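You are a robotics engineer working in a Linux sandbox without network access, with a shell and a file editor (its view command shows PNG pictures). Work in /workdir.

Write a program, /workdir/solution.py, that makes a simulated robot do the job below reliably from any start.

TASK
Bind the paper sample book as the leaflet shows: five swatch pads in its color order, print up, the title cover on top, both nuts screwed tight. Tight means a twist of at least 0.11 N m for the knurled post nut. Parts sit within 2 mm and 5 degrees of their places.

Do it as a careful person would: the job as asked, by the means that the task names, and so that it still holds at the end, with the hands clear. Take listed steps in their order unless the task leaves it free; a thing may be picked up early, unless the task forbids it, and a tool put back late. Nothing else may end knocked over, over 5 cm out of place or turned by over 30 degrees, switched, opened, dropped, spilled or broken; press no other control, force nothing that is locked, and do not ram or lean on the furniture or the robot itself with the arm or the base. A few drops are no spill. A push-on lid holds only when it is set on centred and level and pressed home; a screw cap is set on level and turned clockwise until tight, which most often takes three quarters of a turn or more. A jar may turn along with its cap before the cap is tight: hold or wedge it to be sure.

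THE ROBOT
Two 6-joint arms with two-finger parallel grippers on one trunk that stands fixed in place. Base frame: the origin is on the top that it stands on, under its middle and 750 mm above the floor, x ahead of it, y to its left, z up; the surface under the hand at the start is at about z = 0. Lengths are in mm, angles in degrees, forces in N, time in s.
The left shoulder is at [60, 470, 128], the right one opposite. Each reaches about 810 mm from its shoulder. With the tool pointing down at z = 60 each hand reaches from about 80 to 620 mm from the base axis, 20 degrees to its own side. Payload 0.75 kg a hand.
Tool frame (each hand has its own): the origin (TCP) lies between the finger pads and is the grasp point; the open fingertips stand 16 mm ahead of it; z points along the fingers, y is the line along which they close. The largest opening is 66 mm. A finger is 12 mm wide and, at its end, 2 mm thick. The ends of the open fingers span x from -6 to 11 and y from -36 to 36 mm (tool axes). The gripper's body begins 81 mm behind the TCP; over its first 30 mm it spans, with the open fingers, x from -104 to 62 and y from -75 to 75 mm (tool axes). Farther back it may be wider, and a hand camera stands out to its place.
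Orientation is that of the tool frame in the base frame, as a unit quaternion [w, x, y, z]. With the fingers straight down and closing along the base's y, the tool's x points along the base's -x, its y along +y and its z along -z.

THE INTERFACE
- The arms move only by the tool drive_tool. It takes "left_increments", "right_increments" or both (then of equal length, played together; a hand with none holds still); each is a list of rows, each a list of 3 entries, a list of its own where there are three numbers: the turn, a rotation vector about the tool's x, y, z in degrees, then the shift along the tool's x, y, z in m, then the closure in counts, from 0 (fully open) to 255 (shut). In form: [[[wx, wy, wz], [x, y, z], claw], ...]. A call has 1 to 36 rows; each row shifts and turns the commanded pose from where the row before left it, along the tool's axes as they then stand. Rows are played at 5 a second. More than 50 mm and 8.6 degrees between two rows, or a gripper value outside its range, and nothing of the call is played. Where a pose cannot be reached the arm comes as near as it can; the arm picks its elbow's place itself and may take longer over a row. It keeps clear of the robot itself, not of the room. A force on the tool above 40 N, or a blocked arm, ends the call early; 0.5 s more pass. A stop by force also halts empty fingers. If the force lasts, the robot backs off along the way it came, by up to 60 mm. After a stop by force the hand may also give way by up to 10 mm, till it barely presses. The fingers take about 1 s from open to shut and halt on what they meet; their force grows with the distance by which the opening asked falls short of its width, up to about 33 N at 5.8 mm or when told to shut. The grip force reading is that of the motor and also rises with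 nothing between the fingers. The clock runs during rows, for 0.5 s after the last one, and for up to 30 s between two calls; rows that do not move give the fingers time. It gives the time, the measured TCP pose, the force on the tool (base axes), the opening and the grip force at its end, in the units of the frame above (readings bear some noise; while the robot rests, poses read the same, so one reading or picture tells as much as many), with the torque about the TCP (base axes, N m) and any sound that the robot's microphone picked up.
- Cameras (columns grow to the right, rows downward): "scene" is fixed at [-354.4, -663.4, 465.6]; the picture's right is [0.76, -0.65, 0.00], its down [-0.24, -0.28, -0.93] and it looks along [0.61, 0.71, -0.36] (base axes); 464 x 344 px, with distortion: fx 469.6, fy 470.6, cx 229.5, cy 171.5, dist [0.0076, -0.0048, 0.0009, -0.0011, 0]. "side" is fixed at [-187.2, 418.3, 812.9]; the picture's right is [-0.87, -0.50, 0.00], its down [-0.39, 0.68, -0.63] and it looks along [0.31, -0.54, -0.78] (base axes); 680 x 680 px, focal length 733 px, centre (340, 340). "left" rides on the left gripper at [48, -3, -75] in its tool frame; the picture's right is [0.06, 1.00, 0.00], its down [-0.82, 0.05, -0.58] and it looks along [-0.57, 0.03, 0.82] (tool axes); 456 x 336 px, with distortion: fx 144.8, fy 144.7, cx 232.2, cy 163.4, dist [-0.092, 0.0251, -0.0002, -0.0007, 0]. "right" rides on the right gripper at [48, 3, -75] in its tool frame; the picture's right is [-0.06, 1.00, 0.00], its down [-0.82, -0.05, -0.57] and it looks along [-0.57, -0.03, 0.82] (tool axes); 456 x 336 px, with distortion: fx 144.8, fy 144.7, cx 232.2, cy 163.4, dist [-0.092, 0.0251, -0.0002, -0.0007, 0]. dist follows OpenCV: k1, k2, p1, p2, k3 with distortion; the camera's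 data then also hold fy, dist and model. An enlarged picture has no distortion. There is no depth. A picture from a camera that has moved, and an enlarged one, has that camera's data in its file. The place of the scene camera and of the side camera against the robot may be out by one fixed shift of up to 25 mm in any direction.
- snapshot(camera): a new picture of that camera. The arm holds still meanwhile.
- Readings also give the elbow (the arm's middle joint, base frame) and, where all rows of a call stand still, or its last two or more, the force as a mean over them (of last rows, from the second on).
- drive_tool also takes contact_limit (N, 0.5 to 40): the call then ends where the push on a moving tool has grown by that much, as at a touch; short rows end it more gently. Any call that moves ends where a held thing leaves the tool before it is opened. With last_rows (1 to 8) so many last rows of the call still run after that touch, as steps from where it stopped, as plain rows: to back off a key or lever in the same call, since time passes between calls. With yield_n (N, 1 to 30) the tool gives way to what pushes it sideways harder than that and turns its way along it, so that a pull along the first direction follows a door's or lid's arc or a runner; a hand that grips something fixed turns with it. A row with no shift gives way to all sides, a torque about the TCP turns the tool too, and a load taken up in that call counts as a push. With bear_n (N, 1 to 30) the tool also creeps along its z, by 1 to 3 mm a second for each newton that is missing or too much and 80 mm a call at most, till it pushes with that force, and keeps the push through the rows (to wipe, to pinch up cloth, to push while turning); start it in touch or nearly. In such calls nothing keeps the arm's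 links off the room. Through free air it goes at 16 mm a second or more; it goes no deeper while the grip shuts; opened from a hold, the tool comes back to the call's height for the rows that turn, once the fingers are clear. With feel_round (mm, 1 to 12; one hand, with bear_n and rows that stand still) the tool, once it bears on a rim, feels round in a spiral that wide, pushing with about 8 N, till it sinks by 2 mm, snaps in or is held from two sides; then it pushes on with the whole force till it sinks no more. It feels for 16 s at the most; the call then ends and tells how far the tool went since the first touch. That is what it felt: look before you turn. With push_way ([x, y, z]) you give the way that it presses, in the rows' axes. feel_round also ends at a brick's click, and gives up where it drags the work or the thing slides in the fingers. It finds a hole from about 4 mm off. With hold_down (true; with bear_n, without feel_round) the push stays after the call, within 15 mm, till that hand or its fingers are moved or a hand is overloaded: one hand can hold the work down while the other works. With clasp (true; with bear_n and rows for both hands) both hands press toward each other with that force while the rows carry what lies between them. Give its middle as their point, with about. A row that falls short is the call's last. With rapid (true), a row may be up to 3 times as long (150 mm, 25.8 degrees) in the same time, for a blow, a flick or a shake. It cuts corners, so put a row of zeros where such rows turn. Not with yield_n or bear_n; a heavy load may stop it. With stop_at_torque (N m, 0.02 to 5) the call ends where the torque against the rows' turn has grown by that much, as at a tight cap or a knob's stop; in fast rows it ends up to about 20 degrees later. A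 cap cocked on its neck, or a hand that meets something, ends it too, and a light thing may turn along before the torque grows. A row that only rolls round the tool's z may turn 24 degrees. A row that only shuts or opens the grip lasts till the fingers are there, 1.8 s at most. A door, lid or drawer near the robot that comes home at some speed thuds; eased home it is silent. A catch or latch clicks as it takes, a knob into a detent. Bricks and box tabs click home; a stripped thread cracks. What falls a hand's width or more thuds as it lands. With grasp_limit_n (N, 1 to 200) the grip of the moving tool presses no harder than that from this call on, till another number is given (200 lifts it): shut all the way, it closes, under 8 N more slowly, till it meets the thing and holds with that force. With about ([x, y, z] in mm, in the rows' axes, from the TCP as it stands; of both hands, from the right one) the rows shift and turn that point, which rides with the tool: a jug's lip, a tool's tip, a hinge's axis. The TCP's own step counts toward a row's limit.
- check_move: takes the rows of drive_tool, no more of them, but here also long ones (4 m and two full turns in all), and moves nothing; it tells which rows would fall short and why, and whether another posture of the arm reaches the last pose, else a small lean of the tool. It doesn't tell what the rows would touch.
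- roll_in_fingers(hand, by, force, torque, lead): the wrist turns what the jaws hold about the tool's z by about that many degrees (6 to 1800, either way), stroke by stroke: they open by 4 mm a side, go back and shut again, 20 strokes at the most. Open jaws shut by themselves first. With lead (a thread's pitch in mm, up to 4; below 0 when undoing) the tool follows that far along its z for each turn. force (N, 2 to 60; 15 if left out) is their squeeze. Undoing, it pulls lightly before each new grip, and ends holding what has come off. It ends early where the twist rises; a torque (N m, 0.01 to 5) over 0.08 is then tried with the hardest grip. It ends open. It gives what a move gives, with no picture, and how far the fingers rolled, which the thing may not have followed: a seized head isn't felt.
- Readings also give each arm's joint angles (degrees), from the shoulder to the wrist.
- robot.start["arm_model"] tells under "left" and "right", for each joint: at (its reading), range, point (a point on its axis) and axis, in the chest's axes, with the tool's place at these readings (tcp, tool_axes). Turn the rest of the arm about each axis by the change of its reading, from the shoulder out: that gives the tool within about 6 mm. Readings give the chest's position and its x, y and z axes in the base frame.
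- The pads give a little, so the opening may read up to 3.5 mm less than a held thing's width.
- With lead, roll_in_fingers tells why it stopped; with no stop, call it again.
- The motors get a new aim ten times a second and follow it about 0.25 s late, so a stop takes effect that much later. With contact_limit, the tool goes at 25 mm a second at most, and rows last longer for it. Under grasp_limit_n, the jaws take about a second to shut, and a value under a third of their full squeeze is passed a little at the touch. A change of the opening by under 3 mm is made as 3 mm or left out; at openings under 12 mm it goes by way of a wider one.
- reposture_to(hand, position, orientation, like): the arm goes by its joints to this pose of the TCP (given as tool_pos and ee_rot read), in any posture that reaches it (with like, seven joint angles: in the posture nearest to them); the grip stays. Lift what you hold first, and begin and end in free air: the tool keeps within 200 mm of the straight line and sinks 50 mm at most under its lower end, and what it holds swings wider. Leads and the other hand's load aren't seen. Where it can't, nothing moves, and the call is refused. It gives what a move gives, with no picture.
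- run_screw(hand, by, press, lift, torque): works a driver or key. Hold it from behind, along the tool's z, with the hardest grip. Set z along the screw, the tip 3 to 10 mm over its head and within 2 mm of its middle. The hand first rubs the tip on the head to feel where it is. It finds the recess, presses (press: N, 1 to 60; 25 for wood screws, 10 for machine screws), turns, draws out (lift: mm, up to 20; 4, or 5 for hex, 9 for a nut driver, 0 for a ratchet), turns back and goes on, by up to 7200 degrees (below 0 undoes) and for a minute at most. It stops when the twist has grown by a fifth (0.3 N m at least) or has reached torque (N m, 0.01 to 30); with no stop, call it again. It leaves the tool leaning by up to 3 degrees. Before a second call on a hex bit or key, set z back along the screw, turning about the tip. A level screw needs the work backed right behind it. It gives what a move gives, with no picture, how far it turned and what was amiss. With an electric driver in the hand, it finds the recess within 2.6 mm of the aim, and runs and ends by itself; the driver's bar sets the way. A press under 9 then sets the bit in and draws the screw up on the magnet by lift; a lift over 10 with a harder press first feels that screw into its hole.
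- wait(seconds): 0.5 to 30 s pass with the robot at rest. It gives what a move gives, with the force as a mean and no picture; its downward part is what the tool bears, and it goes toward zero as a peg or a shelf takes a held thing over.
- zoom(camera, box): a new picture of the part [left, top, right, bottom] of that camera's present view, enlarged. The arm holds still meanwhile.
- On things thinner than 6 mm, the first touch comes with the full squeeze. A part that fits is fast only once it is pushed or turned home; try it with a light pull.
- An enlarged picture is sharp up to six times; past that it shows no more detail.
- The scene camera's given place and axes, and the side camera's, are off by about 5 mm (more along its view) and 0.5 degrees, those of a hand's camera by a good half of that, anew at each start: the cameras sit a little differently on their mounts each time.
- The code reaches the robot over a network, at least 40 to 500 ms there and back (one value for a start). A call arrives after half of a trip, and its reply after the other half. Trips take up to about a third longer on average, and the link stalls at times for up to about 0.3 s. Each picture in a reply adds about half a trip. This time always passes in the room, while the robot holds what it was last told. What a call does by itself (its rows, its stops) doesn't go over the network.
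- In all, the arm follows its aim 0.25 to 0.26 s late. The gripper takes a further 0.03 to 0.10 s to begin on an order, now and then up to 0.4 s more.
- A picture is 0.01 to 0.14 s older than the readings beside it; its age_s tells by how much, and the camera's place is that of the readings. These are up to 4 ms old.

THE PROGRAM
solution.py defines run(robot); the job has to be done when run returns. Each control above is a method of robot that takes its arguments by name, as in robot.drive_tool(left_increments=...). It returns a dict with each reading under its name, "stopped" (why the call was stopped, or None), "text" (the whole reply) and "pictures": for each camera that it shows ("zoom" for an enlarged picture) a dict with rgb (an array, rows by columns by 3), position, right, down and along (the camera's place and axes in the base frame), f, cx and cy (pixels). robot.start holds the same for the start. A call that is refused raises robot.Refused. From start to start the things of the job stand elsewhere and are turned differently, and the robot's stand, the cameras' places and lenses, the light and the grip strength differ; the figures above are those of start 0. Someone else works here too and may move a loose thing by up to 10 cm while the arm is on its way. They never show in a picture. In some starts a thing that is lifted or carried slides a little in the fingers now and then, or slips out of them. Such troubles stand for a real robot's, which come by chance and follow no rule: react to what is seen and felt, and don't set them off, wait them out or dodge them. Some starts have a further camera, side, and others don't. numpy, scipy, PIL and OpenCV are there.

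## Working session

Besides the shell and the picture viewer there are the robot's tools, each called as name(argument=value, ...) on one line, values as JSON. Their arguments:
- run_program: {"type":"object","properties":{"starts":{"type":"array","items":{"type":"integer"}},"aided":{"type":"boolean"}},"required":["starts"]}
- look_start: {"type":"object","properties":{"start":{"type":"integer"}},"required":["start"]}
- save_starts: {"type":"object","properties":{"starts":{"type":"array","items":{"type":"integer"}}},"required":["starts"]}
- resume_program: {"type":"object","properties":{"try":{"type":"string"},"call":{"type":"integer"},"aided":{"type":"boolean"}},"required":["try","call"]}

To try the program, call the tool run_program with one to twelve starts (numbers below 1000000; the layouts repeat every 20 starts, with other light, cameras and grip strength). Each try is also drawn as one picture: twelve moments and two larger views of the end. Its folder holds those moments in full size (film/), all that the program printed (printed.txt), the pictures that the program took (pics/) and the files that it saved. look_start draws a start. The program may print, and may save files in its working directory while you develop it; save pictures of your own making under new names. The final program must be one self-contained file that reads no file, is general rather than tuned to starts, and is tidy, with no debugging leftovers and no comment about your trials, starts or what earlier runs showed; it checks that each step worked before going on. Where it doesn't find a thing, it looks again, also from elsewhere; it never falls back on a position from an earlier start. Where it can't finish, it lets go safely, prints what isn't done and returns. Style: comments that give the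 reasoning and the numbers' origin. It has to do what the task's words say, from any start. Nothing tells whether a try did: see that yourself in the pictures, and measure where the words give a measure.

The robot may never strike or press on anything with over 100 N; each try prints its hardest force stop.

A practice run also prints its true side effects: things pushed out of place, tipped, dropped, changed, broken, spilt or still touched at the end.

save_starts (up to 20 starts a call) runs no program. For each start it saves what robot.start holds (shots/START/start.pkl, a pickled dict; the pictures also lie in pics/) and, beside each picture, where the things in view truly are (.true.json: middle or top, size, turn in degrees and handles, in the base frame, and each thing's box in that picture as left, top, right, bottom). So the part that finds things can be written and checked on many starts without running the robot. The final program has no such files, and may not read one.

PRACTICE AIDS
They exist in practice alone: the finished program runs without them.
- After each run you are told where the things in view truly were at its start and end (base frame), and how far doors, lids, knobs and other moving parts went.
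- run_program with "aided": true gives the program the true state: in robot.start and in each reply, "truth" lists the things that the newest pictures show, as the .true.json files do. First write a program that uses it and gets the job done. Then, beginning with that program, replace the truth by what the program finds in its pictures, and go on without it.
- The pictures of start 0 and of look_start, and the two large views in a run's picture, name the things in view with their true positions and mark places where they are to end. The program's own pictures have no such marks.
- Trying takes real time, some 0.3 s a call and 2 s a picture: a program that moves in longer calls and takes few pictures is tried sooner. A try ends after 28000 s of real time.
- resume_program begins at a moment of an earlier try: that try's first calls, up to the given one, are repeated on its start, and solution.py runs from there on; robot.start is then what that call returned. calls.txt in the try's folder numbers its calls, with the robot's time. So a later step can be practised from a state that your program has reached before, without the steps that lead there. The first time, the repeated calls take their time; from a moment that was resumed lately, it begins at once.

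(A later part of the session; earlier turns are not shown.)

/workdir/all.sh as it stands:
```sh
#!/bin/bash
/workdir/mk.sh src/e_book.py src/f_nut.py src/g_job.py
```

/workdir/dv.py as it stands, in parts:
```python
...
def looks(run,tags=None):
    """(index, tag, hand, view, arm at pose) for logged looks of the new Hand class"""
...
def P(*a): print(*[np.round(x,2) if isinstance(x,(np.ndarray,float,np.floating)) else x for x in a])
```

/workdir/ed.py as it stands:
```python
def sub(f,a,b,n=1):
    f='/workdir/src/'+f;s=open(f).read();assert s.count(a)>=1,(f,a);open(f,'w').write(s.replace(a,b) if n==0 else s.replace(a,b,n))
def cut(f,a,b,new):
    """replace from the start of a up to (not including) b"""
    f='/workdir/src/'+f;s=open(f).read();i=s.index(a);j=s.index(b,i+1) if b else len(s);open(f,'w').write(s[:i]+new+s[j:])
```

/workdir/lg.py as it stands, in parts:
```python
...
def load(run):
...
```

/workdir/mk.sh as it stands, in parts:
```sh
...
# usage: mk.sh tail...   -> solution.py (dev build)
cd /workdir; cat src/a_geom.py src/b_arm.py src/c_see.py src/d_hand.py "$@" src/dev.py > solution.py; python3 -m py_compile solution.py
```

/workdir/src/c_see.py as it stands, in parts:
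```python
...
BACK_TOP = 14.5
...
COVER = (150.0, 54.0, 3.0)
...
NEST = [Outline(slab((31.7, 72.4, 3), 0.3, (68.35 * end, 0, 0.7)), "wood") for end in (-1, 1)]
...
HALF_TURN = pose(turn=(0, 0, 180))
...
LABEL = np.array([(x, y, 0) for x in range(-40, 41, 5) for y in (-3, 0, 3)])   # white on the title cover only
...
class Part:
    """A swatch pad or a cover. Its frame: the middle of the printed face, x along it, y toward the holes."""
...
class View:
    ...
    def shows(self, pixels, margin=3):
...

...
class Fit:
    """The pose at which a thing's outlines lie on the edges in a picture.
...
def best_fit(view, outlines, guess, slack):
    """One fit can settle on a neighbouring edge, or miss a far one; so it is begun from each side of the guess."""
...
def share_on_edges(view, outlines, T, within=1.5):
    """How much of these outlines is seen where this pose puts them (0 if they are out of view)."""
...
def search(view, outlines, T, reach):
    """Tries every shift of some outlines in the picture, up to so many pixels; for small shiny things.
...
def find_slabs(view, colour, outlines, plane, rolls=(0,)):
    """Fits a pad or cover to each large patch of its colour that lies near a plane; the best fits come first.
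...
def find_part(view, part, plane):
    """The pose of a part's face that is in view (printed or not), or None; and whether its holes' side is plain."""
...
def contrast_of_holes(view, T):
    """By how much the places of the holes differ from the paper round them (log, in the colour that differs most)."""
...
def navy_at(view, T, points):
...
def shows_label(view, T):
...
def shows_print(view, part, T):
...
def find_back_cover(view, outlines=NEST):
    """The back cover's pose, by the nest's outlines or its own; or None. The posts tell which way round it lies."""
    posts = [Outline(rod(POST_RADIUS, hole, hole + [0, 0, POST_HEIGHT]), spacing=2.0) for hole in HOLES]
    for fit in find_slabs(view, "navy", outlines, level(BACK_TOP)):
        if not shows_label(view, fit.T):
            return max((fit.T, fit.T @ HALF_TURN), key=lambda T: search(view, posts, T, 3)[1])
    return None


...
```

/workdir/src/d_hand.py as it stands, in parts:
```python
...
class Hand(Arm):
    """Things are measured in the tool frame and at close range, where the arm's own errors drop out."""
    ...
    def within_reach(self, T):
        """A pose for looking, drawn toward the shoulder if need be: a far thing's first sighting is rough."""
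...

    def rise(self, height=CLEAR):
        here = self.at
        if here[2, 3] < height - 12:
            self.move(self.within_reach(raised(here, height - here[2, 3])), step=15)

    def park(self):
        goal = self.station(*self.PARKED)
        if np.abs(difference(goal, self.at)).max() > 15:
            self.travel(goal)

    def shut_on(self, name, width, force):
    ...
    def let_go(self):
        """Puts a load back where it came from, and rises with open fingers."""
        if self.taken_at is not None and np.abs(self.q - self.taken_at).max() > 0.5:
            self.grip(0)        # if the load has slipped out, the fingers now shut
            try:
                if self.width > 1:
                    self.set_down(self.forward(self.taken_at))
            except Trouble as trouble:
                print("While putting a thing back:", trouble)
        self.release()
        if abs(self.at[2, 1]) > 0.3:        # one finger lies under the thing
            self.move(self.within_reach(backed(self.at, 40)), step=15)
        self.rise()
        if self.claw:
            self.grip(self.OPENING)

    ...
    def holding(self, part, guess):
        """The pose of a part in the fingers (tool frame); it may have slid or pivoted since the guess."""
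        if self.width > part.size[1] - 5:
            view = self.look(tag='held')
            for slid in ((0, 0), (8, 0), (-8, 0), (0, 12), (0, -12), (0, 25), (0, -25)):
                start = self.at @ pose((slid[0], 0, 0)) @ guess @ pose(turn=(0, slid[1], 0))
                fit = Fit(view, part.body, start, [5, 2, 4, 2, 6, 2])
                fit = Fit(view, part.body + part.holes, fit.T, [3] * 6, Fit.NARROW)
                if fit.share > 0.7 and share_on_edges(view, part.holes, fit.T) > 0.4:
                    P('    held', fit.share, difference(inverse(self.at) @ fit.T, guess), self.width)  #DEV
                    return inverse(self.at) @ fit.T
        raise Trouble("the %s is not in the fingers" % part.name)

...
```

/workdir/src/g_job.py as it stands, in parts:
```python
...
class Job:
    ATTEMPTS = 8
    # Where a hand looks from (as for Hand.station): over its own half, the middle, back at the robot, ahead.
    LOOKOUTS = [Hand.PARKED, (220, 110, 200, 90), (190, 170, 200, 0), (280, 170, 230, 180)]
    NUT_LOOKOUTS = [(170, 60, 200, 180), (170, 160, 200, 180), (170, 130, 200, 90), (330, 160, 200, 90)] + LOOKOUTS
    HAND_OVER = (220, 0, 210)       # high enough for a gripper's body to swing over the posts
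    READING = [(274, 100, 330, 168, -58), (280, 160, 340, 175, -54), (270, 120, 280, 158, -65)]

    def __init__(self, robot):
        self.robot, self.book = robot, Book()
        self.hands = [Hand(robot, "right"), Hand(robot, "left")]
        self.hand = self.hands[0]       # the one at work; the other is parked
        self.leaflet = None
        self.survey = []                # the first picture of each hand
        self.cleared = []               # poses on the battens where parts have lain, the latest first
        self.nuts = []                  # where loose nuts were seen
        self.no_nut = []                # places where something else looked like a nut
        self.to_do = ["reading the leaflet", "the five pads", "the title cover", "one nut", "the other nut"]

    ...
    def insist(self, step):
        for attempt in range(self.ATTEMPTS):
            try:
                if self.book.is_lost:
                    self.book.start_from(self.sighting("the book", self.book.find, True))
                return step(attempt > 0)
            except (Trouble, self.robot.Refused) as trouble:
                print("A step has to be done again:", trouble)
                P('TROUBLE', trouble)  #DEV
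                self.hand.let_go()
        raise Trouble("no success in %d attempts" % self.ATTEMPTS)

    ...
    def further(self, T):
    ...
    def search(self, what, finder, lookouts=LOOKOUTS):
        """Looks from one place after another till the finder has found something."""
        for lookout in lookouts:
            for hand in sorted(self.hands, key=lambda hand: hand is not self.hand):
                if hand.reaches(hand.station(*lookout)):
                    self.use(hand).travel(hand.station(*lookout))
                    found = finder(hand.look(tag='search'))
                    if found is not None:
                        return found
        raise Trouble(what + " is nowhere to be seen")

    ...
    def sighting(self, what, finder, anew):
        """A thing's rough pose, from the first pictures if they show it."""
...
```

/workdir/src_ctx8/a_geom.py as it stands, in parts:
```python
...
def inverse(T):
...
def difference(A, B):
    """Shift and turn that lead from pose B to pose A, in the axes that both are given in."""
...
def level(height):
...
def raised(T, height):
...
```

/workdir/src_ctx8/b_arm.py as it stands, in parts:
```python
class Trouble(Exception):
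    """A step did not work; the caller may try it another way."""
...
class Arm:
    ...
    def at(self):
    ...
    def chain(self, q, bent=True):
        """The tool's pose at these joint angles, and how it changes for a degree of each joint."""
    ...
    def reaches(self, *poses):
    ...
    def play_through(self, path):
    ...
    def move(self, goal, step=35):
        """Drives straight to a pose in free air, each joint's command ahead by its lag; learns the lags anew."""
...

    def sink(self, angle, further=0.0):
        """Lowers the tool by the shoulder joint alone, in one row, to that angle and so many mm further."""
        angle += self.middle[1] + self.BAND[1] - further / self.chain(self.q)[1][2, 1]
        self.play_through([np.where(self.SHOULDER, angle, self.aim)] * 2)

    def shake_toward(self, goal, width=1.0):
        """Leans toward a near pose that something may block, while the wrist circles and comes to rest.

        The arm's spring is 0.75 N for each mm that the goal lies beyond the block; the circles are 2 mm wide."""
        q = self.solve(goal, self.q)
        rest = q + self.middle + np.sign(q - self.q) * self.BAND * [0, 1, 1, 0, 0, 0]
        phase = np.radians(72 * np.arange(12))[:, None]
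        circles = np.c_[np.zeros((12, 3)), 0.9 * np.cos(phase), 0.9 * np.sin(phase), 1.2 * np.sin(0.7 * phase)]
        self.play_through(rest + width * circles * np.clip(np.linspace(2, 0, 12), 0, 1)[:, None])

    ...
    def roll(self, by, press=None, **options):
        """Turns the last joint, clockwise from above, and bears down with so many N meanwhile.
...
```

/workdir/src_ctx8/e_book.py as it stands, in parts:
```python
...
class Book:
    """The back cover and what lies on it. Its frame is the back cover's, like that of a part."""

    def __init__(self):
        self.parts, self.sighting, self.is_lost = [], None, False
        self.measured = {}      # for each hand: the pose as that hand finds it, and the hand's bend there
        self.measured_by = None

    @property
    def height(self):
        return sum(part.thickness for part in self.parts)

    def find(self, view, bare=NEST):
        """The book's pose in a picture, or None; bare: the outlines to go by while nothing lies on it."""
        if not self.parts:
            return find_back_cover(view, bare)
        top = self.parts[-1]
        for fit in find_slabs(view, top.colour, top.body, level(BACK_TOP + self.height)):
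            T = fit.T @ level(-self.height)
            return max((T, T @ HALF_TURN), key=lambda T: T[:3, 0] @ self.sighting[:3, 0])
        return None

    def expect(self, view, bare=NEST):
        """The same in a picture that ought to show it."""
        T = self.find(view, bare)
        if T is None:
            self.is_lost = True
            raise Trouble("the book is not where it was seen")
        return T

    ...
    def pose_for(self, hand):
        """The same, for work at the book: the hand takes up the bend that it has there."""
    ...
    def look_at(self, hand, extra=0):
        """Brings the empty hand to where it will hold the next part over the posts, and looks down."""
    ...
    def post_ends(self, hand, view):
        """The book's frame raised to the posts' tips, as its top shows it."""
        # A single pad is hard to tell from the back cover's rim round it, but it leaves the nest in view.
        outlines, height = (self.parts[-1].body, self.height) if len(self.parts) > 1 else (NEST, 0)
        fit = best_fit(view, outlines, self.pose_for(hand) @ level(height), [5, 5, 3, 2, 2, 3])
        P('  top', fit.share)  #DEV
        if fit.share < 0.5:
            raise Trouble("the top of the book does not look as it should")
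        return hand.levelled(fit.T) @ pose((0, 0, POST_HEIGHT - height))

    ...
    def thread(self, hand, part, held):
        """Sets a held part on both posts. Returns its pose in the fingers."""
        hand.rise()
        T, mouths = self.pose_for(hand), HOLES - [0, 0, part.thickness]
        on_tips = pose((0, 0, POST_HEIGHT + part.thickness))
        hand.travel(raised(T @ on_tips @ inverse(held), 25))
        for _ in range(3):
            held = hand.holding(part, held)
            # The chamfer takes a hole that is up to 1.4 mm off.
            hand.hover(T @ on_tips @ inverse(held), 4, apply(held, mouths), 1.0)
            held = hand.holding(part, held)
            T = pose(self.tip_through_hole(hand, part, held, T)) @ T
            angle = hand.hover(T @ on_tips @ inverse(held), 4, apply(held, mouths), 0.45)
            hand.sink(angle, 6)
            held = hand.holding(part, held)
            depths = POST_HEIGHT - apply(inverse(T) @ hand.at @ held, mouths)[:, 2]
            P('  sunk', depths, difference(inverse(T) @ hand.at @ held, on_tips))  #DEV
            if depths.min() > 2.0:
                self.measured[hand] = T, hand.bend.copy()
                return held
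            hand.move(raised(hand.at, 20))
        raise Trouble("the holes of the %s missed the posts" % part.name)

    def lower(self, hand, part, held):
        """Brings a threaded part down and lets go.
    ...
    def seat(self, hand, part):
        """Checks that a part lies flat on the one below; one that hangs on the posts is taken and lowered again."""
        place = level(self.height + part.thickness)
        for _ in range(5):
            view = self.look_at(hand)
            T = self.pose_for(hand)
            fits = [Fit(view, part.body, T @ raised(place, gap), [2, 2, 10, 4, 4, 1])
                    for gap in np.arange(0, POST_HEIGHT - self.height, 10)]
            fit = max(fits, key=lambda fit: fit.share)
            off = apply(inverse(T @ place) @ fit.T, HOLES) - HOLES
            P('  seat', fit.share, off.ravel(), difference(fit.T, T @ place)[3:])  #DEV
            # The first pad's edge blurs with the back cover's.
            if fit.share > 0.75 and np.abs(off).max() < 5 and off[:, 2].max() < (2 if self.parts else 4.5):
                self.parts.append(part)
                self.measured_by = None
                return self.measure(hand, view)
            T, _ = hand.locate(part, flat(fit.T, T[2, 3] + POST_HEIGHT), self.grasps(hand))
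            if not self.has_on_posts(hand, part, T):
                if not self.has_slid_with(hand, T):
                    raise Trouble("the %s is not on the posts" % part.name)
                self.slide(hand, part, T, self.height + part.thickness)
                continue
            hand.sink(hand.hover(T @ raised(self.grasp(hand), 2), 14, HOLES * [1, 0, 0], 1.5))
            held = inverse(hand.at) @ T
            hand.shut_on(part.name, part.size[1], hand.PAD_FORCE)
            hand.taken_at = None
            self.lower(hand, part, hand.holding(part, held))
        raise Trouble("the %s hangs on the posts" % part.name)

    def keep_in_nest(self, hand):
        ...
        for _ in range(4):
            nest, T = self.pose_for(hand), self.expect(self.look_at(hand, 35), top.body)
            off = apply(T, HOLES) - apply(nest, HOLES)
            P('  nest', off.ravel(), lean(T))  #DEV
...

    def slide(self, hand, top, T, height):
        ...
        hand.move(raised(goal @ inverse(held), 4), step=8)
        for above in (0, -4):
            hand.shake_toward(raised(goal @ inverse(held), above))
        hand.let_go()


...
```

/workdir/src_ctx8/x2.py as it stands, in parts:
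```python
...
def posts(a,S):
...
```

```bash
cd /workdir; cat > t51.py <<'E'
from dv import *
A=Part('title cover','navy',COVER);B=Part('title cover','title',COVER)
for d in sorted(glob.glob('runs/043*')):
    run=d[5:];L=looks(run,('part','stack'))
    for i,o in L.items():
        v=o['v']
        if o['tag']=='part':
            (a,pa),(b,pb)=find_part(v,A,level(23)),find_part(v,B,level(23))
            if a is None or b is None: print(run,i,a is None,b is None);continue
            fa,fb=[Fit(v,p.body+p.holes,T,[3]*6,(4,2.5,2.5)) for p,T in((A,a),(B,b))]
            if abs(difference(fa.T,fb.T)).max()>.15 or not pb or fb.share<.9: P(run,i,pa,pb,fa.share,fb.share,difference(fa.T,fb.T),shows_print(v,B,fb.T))
        elif o['at'][2,3]<105:
            T=find_back_cover(v);f=best_fit(v,NEST,T,[5,5,3,2,2,3]);g=best_fit(v,NEST+A.body,T,[5,5,3,2,2,3]);b=best_fit(v,A.body,T,[5,5,3,2,2,3])
            P('   ',run[-3:],o['hand'][0],f.share,g.share,difference(inverse(f.T)@g.T,np.eye(4)),difference(inverse(f.T)@b.T,np.eye(4)))
E
python3 t51.py
```

```text
    414 r 0.71 0.73 [-0.01 -0.05 -0.    0.07  0.01  0.03] [ 2.   -0.02  1.69 -0.5   2.69 -0.05]
043_start414 57 True True
043_start414 63 True True 0.76 0.73 [-0.17  0.02  0.08  0.03 -0.04 -0.09] True
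    414 l 0.74 0.76 [-0.09 -0.09 -0.1   0.09 -0.11 -0.04] [-2.35  0.08  1.19 -0.83 -3.07  0.17]
043_start414 83 True True
    418 r 0.66 0.73 [ 1.85 -0.07  0.87 -0.09  0.82  0.05] [ 0.99 -0.09  1.2  -0.32  2.28  0.07]
    418 l 0.73 0.73 [-0.02 -0.13  0.01  0.28 -0.05 -0.06] [-0.58 -0.14  0.59 -0.06 -2.44  0.01]
    441 r 0.74 0.74 [-0.07 -0.05  0.07  0.11 -0.03  0.02] [-0.34 -0.07  0.74 -0.05  1.33 -0.08]
043_start441 58 True True 0.88 0.89 [ 0.04  0.32 -0.34 -0.02 -0.42 -0.01] True
    441 l 0.73 0.79 [ 0.02 -0.05 -0.08  0.16  0.06 -0.01] [-1.99 -0.01  0.53 -0.41 -1.01  0.15]
    452 r 0.7 0.72 [ 0.05 -0.03 -0.03  0.03  0.07  0.01] [ 0.68 -0.01  0.98 -1.15  1.91  0.1 ]
    452 l 0.74 0.76 [-0.07 -0.06 -0.21  0.1  -0.01 -0.03] [-1.95 -0.06 -0.04  0.09 -1.23  0.06]
    473 r 0.74 0.68 [ 0.05  0.01  0.16  0.05  0.12 -0.04] [-0.44  0.41  2.97  0.17 -0.29 -0.07]
    473 l 0.73 0.77 [ 0.1  -0.06  0.05  0.09  0.13 -0.05] [-1.5  -0.06  0.18 -0.26 -0.84  0.06]
    503 r 0.72 0.71 [-0.09 -0.03  0.04  0.21 -0.08 -0.03] [-0.36 -0.    0.8  -0.27  1.21 -0.1 ]
    503 l 0.73 0.75 [-0.11 -0.06 -0.12  0.05 -0.13 -0.  ] [-0.63  0.04  0.66 -0.78 -2.17  0.19]
    506 r 0.72 0.74 [ 0.09 -0.1  -0.    0.    0.12  0.08] [ 1.08 -0.15  1.17 -0.23  2.45  0.2 ]
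    506 l 0.72 0.74 [-0.07 -0.05 -0.1   0.13 -0.06 -0.02] [-2.29  0.16  1.45 -0.59 -3.19  0.26]
    508 r 0.75 0.73 [-0.03 -0.03  0.03  0.04 -0.01  0.  ] [ 2.06  0.06  1.65 -0.59  2.77 -0.11]
    508 l 0.75 0.77 [ 0.04 -0.04 -0.05  0.06  0.1  -0.01] [-2.17  0.1   1.55 -0.69 -2.87  0.23]
    511 r 0.71 0.69 [ 0.05 -0.06  0.05 -0.09  0.05  0.06] [ 1.16 -0.01  1.35 -0.58  2.24  0.03]
    511 l 0.71 0.73 [-0.13 -0.07 -0.2   0.01 -0.12 -0.  ] [-2.16  0.18  1.3  -0.84 -2.6   0.34]
    513 r 0.75 0.76 [-0.11 -0.04  0.11  0.09 -0.08  0.01] [ 1.84 -0.07  1.72 -0.45  2.6   0.02]
    513 l 0.74 0.77 [-0.07 -0.1  -0.14  0.15 -0.04 -0.04] [-0.66  0.01  0.55 -0.72 -2.31  0.1 ]
    515 r 0.77 0.74 [ 0.04 -0.07 -0.05  0.12  0.06  0.03] [ 0.34 -0.01  0.88 -0.4   1.68 -0.04]
    515 l 0.72 0.74 [-0.03 -0.08 -0.09  0.23  0.02 -0.02] [-1.92 -0.04  0.34 -0.42 -0.82  0.11]
    517 r 0.74 0.7 [-0.05 -0.1   0.03  0.13 -0.06  0.05] [ 1.76  0.02  1.37 -0.79  2.45 -0.23]
    517 l 0.72 0.77 [ 0.   -0.08 -0.02  0.17  0.04 -0.02] [-0.33  0.    0.76 -0.71 -1.81  0.16]
```

```bash
cd /workdir; grep -h -B3 "book \[" runs/03[4-9]*/trace.txt runs/04[0-2]*/trace.txt | grep -v "^--" | paste - - - - | python3 -c "
import sys,re,numpy as np
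n=0
for l in sys.stdin:
    m=re.search(r'book \[([^\]]*)\]',l)
    if not m: continue
    n+=1;v=np.array(m.group(1).split(),float)
    if abs(v).max()>1.7: print(re.sub(r'\s+',' ',l))
print(n)"; grep -h " nest " runs/03[4-9]*/trace.txt runs/04[0-2]*/trace.txt | wc -l; grep -B3 -A3 "fingers missed" runs/042_start446/trace.txt | cut -c1-140; sed -n 25,45p runs/042_start446/trace.txt | cut -c1-140; grep twists runs/042_start427/trace.txt | cut -c1-140; grep -B5 "nut has moved" runs/042*/trace.txt | cut -c15-120
```

```text
 517 top 1.0 519 tip 0.6 [2 1] 521 tip 0.39 [ 3 -12] 521 book [ 0.04 0.02 -3.06 0. 0. 0.35] [ 2.61 -2.08] 
 295 top 1.0 297 tip 0.55 [-1 -1] 299 tip 0.5 [ 5 -47] 299 book [ 0.97 0.77 -10.63 0. 0. 1.19] [-1.77 -1.42] 
 28 top 0.58 30 tip 0.66 [ 9 15] 32 tip 0.66 [ 11 -49] 32 book [-3.44 -0.21 7.54 0. 0. 0.75] [-0.35 -0.48] 
 310 top 1.0 312 tip 0.68 [1 4] 314 tip 0.5 [ 7 -43] 314 book [ -0.05 0.61 -11.69 0. 0. 1.36] [-6.93 -0.58] 
257
72
 140   part [ 2.29 -0.79 -2.26  0.   -0.   -0.09] True True 0.0
 145     hover 3 0.59 1.2
 147   grip 0.0 17.7
 147 TROUBLE the fingers missed the purple pad
 158   sighted [236.43 -38.65  65.2 ] -87.91
 162   part [-11.16  -1.67 -43.27  -0.15  -3.93   0.44] True True 3.93
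 167   part [-1.25 -1.57  2.28  0.14  3.93  0.1 ] True True 0.0
  97     held 0.97 [ 0.01 -0.13 -0.02 -1.04 -0.22 -0.  ] 49.0
  97   sunk [4.28 3.96] [-0.35  0.66 -4.34  0.79  0.19 -0.09]
  98     step 46.35 [ 0.11 -1.16 42.25 -0.36 -0.23 -0.07] [-0.2 -1.6  8.1]
  99     step 42.25 [ 0.31 -1.96 41.25 -0.76 -0.32 -0.06] [-0.9  2.2  8.3]
 102     held 0.99 [ 0.35 -0.   -1.03 -1.14  0.22 -0.34] 49.0
 103     step 42.26 [ 0.47  1.14 33.06 -0.12 -0.07  0.21] [-1.4  4.6  0.3]
 104     step 33.06 [-0.03  0.34 23.16  0.44  0.02  0.13] [ 1.  -1.2  1.4]
 105     step 23.16 [ 1.07  0.44 12.06  0.2   0.25  0.33] [-1.4  3.9  0.5]
 106     step 12.06 [0.87 0.74 1.66 0.29 0.   0.35] [-1.4  3.3  2. ]
 111   seat 0.91 [ 0.16 -0.06  4.72  0.23 -0.3   1.05] [-2.17 -0.5   0.15]
 115   part [ -0.37  -0.54 -37.86  -3.36  -1.22  -0.17] True True 3.58
 119   part [-0.1   2.61 -1.89  3.36  1.22  0.07] True True 0.0
 122     hover 1 1.34 -1.34
 124   grip 49.0 21.9
 127     held 0.91 [-1.08  1.64  2.    0.18  1.23 -0.18] 49.0
 132   seat 0.87 [ 0.72  0.2   4.91  0.75 -0.    2.55] [-1.4  -0.21  0.13]
 136   part [ -1.62   2.02 -36.78  -0.     0.    -0.05] True True 0.0
 140   part [ 2.29 -0.79 -2.26  0.   -0.   -0.09] True True 0.0
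 145     hover 3 0.59 1.2
 147   grip 0.0 17.7
 147 TROUBLE the fingers missed the purple pad
 751   twists [0.06 0.14 0.11 0.14 0.12 0.1  0.05 0.07 0.08 0.08 0.07 0.1  0.12 0.1  0.15] 0.09 0.01 16.9
 773   twists [0.1  0.1  0.08 0.13 0.07 0.08 0.11 0.11 0.11 0.18 0.18 0.15 0.13 0.16 0.12] 0.12 0.01 17.2
 787   twists [0.06 0.13 0.09 0.16 0.18 0.2  0.19] 0.14 0.01 17.1
1078   twists [0.1  0.14 0.2  0.16 0.12 0.11 0.1  0.14 0.11 0.08 0.06 0.01 0.1  0.06 0.14] 0.12 0.02 16.8
1100   twists [0.13 0.1  0.09 0.05 0.08 0.04 0.1  0.07 0.09 0.12 0.09 0.15 0.13 0.12 0.11] 0.09 0.02 17.2
1129   twists [0.08 0.05 0.08 0.15 0.13 0.11 0.13 0.15 0.14 0.1  0.11 0.09 0.05 0.06 0.06] 0.1 0.02 17.1
1151   twists [0.13 0.14 0.12 0.09 0.09 0.11 0.1  0.12 0.06 0.07 0.05 0.09 0.11 0.14 0.13] 0.08 0.02 16.8
1173   twists [0.07 0.08 0.12 0.05 0.03 0.03 0.11 0.15 0.13 0.15 0.13 0.12 0.12 0.12 0.1 ] 0.1 0.02 17.1
1206   twists [0.07 0.11 0.18 0.13 0.13 0.12 0.11 0.12 0.08 0.11 0.1  0.05 0.04 0.04 0.05] 0.1 0.02 17.1
409/trace.txt- 938     bore 0.17 1.02
409/trace.txt- 938   nut [172.3   -0.12  18.72] [ 0.   -0.01  1.  ] left
409/trace.txt- 944     hover 1 1.33 0.97
409/trace.txt- 947     nutfit None
409/trace.txt- 947   near None
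409/trace.txt: 947 TROUBLE the nut has moved

420/trace.txt- 475     bore 0 0.91
420/trace.txt- 475   nut [  69.26 -182.54    8.08] [-0.   -0.01  1.  ] right
420/trace.txt- 482     hover 2 0.71 0.32
420/trace.txt- 485     nutfit None
420/trace.txt- 485   near None
420/trace.txt: 485 TROUBLE the nut has moved

455/trace.txt- 556     bore 0 1.05
455/trace.txt- 556   nut [ 89.18 -45.51  10.82] [-0.    0.01  1.  ] left
455/trace.txt- 562     hover 1 0.35 1.49
455/trace.txt- 565     nutfit None
455/trace.txt- 565   near None
455/trace.txt: 565 TROUBLE the nut has moved
```

```bash
cd /workdir; python3 - <<'E'
from ed import *
# rising
cut('d_hand.py','''    def rise(self, height=CLEAR):''','''    def park(self):''','''    def rise(self, height=CLEAR):
        way = self.CLEAR - self.at[2, 3]
        if way > 12 and not self.reaches(raised(self.at, way)):
            # A stretched arm rises by its shoulder alone: drawing in at this height would sweep the posts.
            self.turn_shoulder(self.q[1] + way / self.chain(self.q)[1][2, 1], rows=8)
        way = height - self.at[2, 3]
        if way > 12:
            self.move(self.within_reach(raised(self.at, way)), step=15)

''')
cut('b_arm.py','''    def sink(self, angle, further=0.0):''','''    def shake_toward''','''    def turn_shoulder(self, angle, rows=1):
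        end = np.where(self.SHOULDER, angle + self.middle + np.sign(angle - self.q[1]) * self.BAND, self.aim)
        self.play_through([*np.linspace(self.aim, end, rows + 1)[1:], end])

    def sink(self, angle, further=0.0):
        """Lowers the tool by the shoulder joint alone, in one row, to that angle and so many mm further."""
        self.turn_shoulder(angle - further / self.chain(self.q)[1][2, 1])

''')
sub('d_hand.py','''                if self.width > 1:
                    self.set_down''','''                if self.width > 1:
                    self.rise(self.CLEAR + 30)      # it may hang askew
                    self.set_down''')
# holes of the dark cover
sub('d_hand.py','''                if fit.share > 0.7 and share_on_edges(view, part.holes, fit.T) > 0.4:
''','''                # The cover's holes can be lighter than itself; then only their contrast shows.
                holes_fit = share_on_edges(view, part.holes, fit.T) > 0.4 or contrast_of_holes(view, fit.T) > 0.3
                P('      try', fit.share, share_on_edges(view, part.holes, fit.T), contrast_of_holes(view, fit.T))  #DEV
                if fit.share > 0.7 and holes_fit:
''')
# threading
sub('e_book.py','''            hand.move(raised(hand.at, 20))
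        raise Trouble("the holes''','''            hand.move(raised(hand.at, 20))
            if abs(held[0, 2]) > 0.15:          # the posts have pivoted it in the fingers; it needs a new grip
                break
        raise Trouble("the holes''')
sub('e_book.py','''            if fit.share > 0.75 and np.abs(off).max() < 5 and off[:, 2].max() < (2 if self.parts else 4.5):
''','''            if fit.share > 0.75 and np.all((off > -5) & (off < [5, 5, 2 if self.parts else 7])):
''')
cut('e_book.py','''    def find(self, view, bare=NEST):''','''    def expect(''','''    def find(self, view, bare=NEST, guess=None):
        """The book's pose in a picture, or None; bare: the outlines to go by while nothing lies on it."""
        if not self.parts:
            return find_back_cover(view, bare)
        top = self.parts[-1]
        fits = find_slabs(view, top.colour, top.body, level(BACK_TOP + self.height))
        if guess is not None:
            fits.append(best_fit(view, top.body, guess @ level(self.height), self.SLACK))
        best = max(fits, key=lambda fit: fit.quality, default=None)
        P('    find', [(round(fit.share, 2), round(fit.quality)) for fit in fits])  #DEV
        if best is None or best.share < 0.45:
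            return None
        T = best.T @ level(-self.height)
        return max((T, T @ HALF_TURN), key=lambda T: T[:3, 0] @ self.sighting[:3, 0])

''')
sub('e_book.py','''    def expect(self, view, bare=NEST):''','''    def expect(self, view, *hints):''')
sub('e_book.py','''        T = self.find(view, bare)
''','''        T = self.find(view, *hints)
''')
sub('e_book.py','''like that of a part."""

''','''like that of a part."""

    SLACK = [5, 5, 3, 2, 2, 3]      # so far it may seem to move from one look to the next

''')
sub('e_book.py','''self.pose_for(hand) @ level(height), [5, 5, 3, 2, 2, 3])''','''self.pose_for(hand) @ level(height), self.SLACK)''')
sub('e_book.py','''            nest, T = self.pose_for(hand), self.expect(self.look_at(hand, 35), top.body)
''','''            nest = self.pose_for(hand)
            T = self.expect(self.look_at(hand, 35), top.body, nest)
''')
sub('e_book.py','''        for above in (0, -4):
            hand.shake_toward(raised(goal @ inverse(held), above))
''','''        for above, width in (0, 2.5), (-4, 2.5), (-4, 1):       # the nest leaves less play than the arm errs by
            hand.shake_toward(raised(goal @ inverse(held), above), width)
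''')
# lookouts
sub('g_job.py','''over its own half, the middle, back at the robot, ahead.
    LOOKOUTS = [Hand.PARKED, (220, 110, 200, 90), (190''','''over its own half, the middle (twice), back at the robot, ahead.
    LOOKOUTS = [Hand.PARKED, (220, 110, 200, 90), (340, 90, 170, 90), (190''')
sub('g_job.py','''        self.leaflet = None
''','''        self.leaflet, self.attempt = None, 0
''')
sub('g_job.py','''        for attempt in range(self.ATTEMPTS):''','''        for self.attempt in range(self.ATTEMPTS):''')
sub('g_job.py','''step(attempt > 0)''','''step(self.attempt > 0)''')
sub('g_job.py','''till the finder has found something."""
        for lookout in lookouts:
''','''till the finder has found something.

        Later attempts begin elsewhere, as a false sighting would come again from the same place."""
        for lookout in np.roll(lookouts, -max(self.attempt - 1, 0), axis=0):
''')
E
grep -n '"navy"' src/[a-g]_*.py | cut -c1-140; ./all.sh
```

```text
src/c_see.py:10:    "navy": ((-0.15, -0.27), (0.0, -0.12)), "wood": ((0.26, 0.16), (0.50, 0.46)),
src/c_see.py:176:            self.known[colour] = self.likeness("navy").copy()
src/c_see.py:177:            for blob in self.blobs("navy", 40):
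src/c_see.py:359:    return np.average(view.pick(view.likeness("navy"), pixels), weights=view.shows(pixels) + 0.01)
src/c_see.py:373:    for fit in find_slabs(view, "navy", outlines, level(BACK_TOP)):
src/c_see.py:396:    return np.sum(view.pick(view.likeness("navy"), ring) * view.shows(ring)) > 0.2 * view.shows(ring).sum()
src/e_book.py:214:        top = self.parts[-1] if self.parts else Part("back cover", "navy", COVER)
```

```bash
cd /workdir; python3 - <<'E'
from ed import *
sub('c_see.py','''        if not shows_label(view, fit.T):
            return max''','''        if navy_at(view, fit.T, LABEL) > 0.6:
            return max''')
E
./all.sh; rm -rf runs/00[4-9]_*/log.pkl runs/01*/log.pkl; df -h /workdir | tail -1
```

```text
/dev/vda        252G  2.6G   79G   4% /
```

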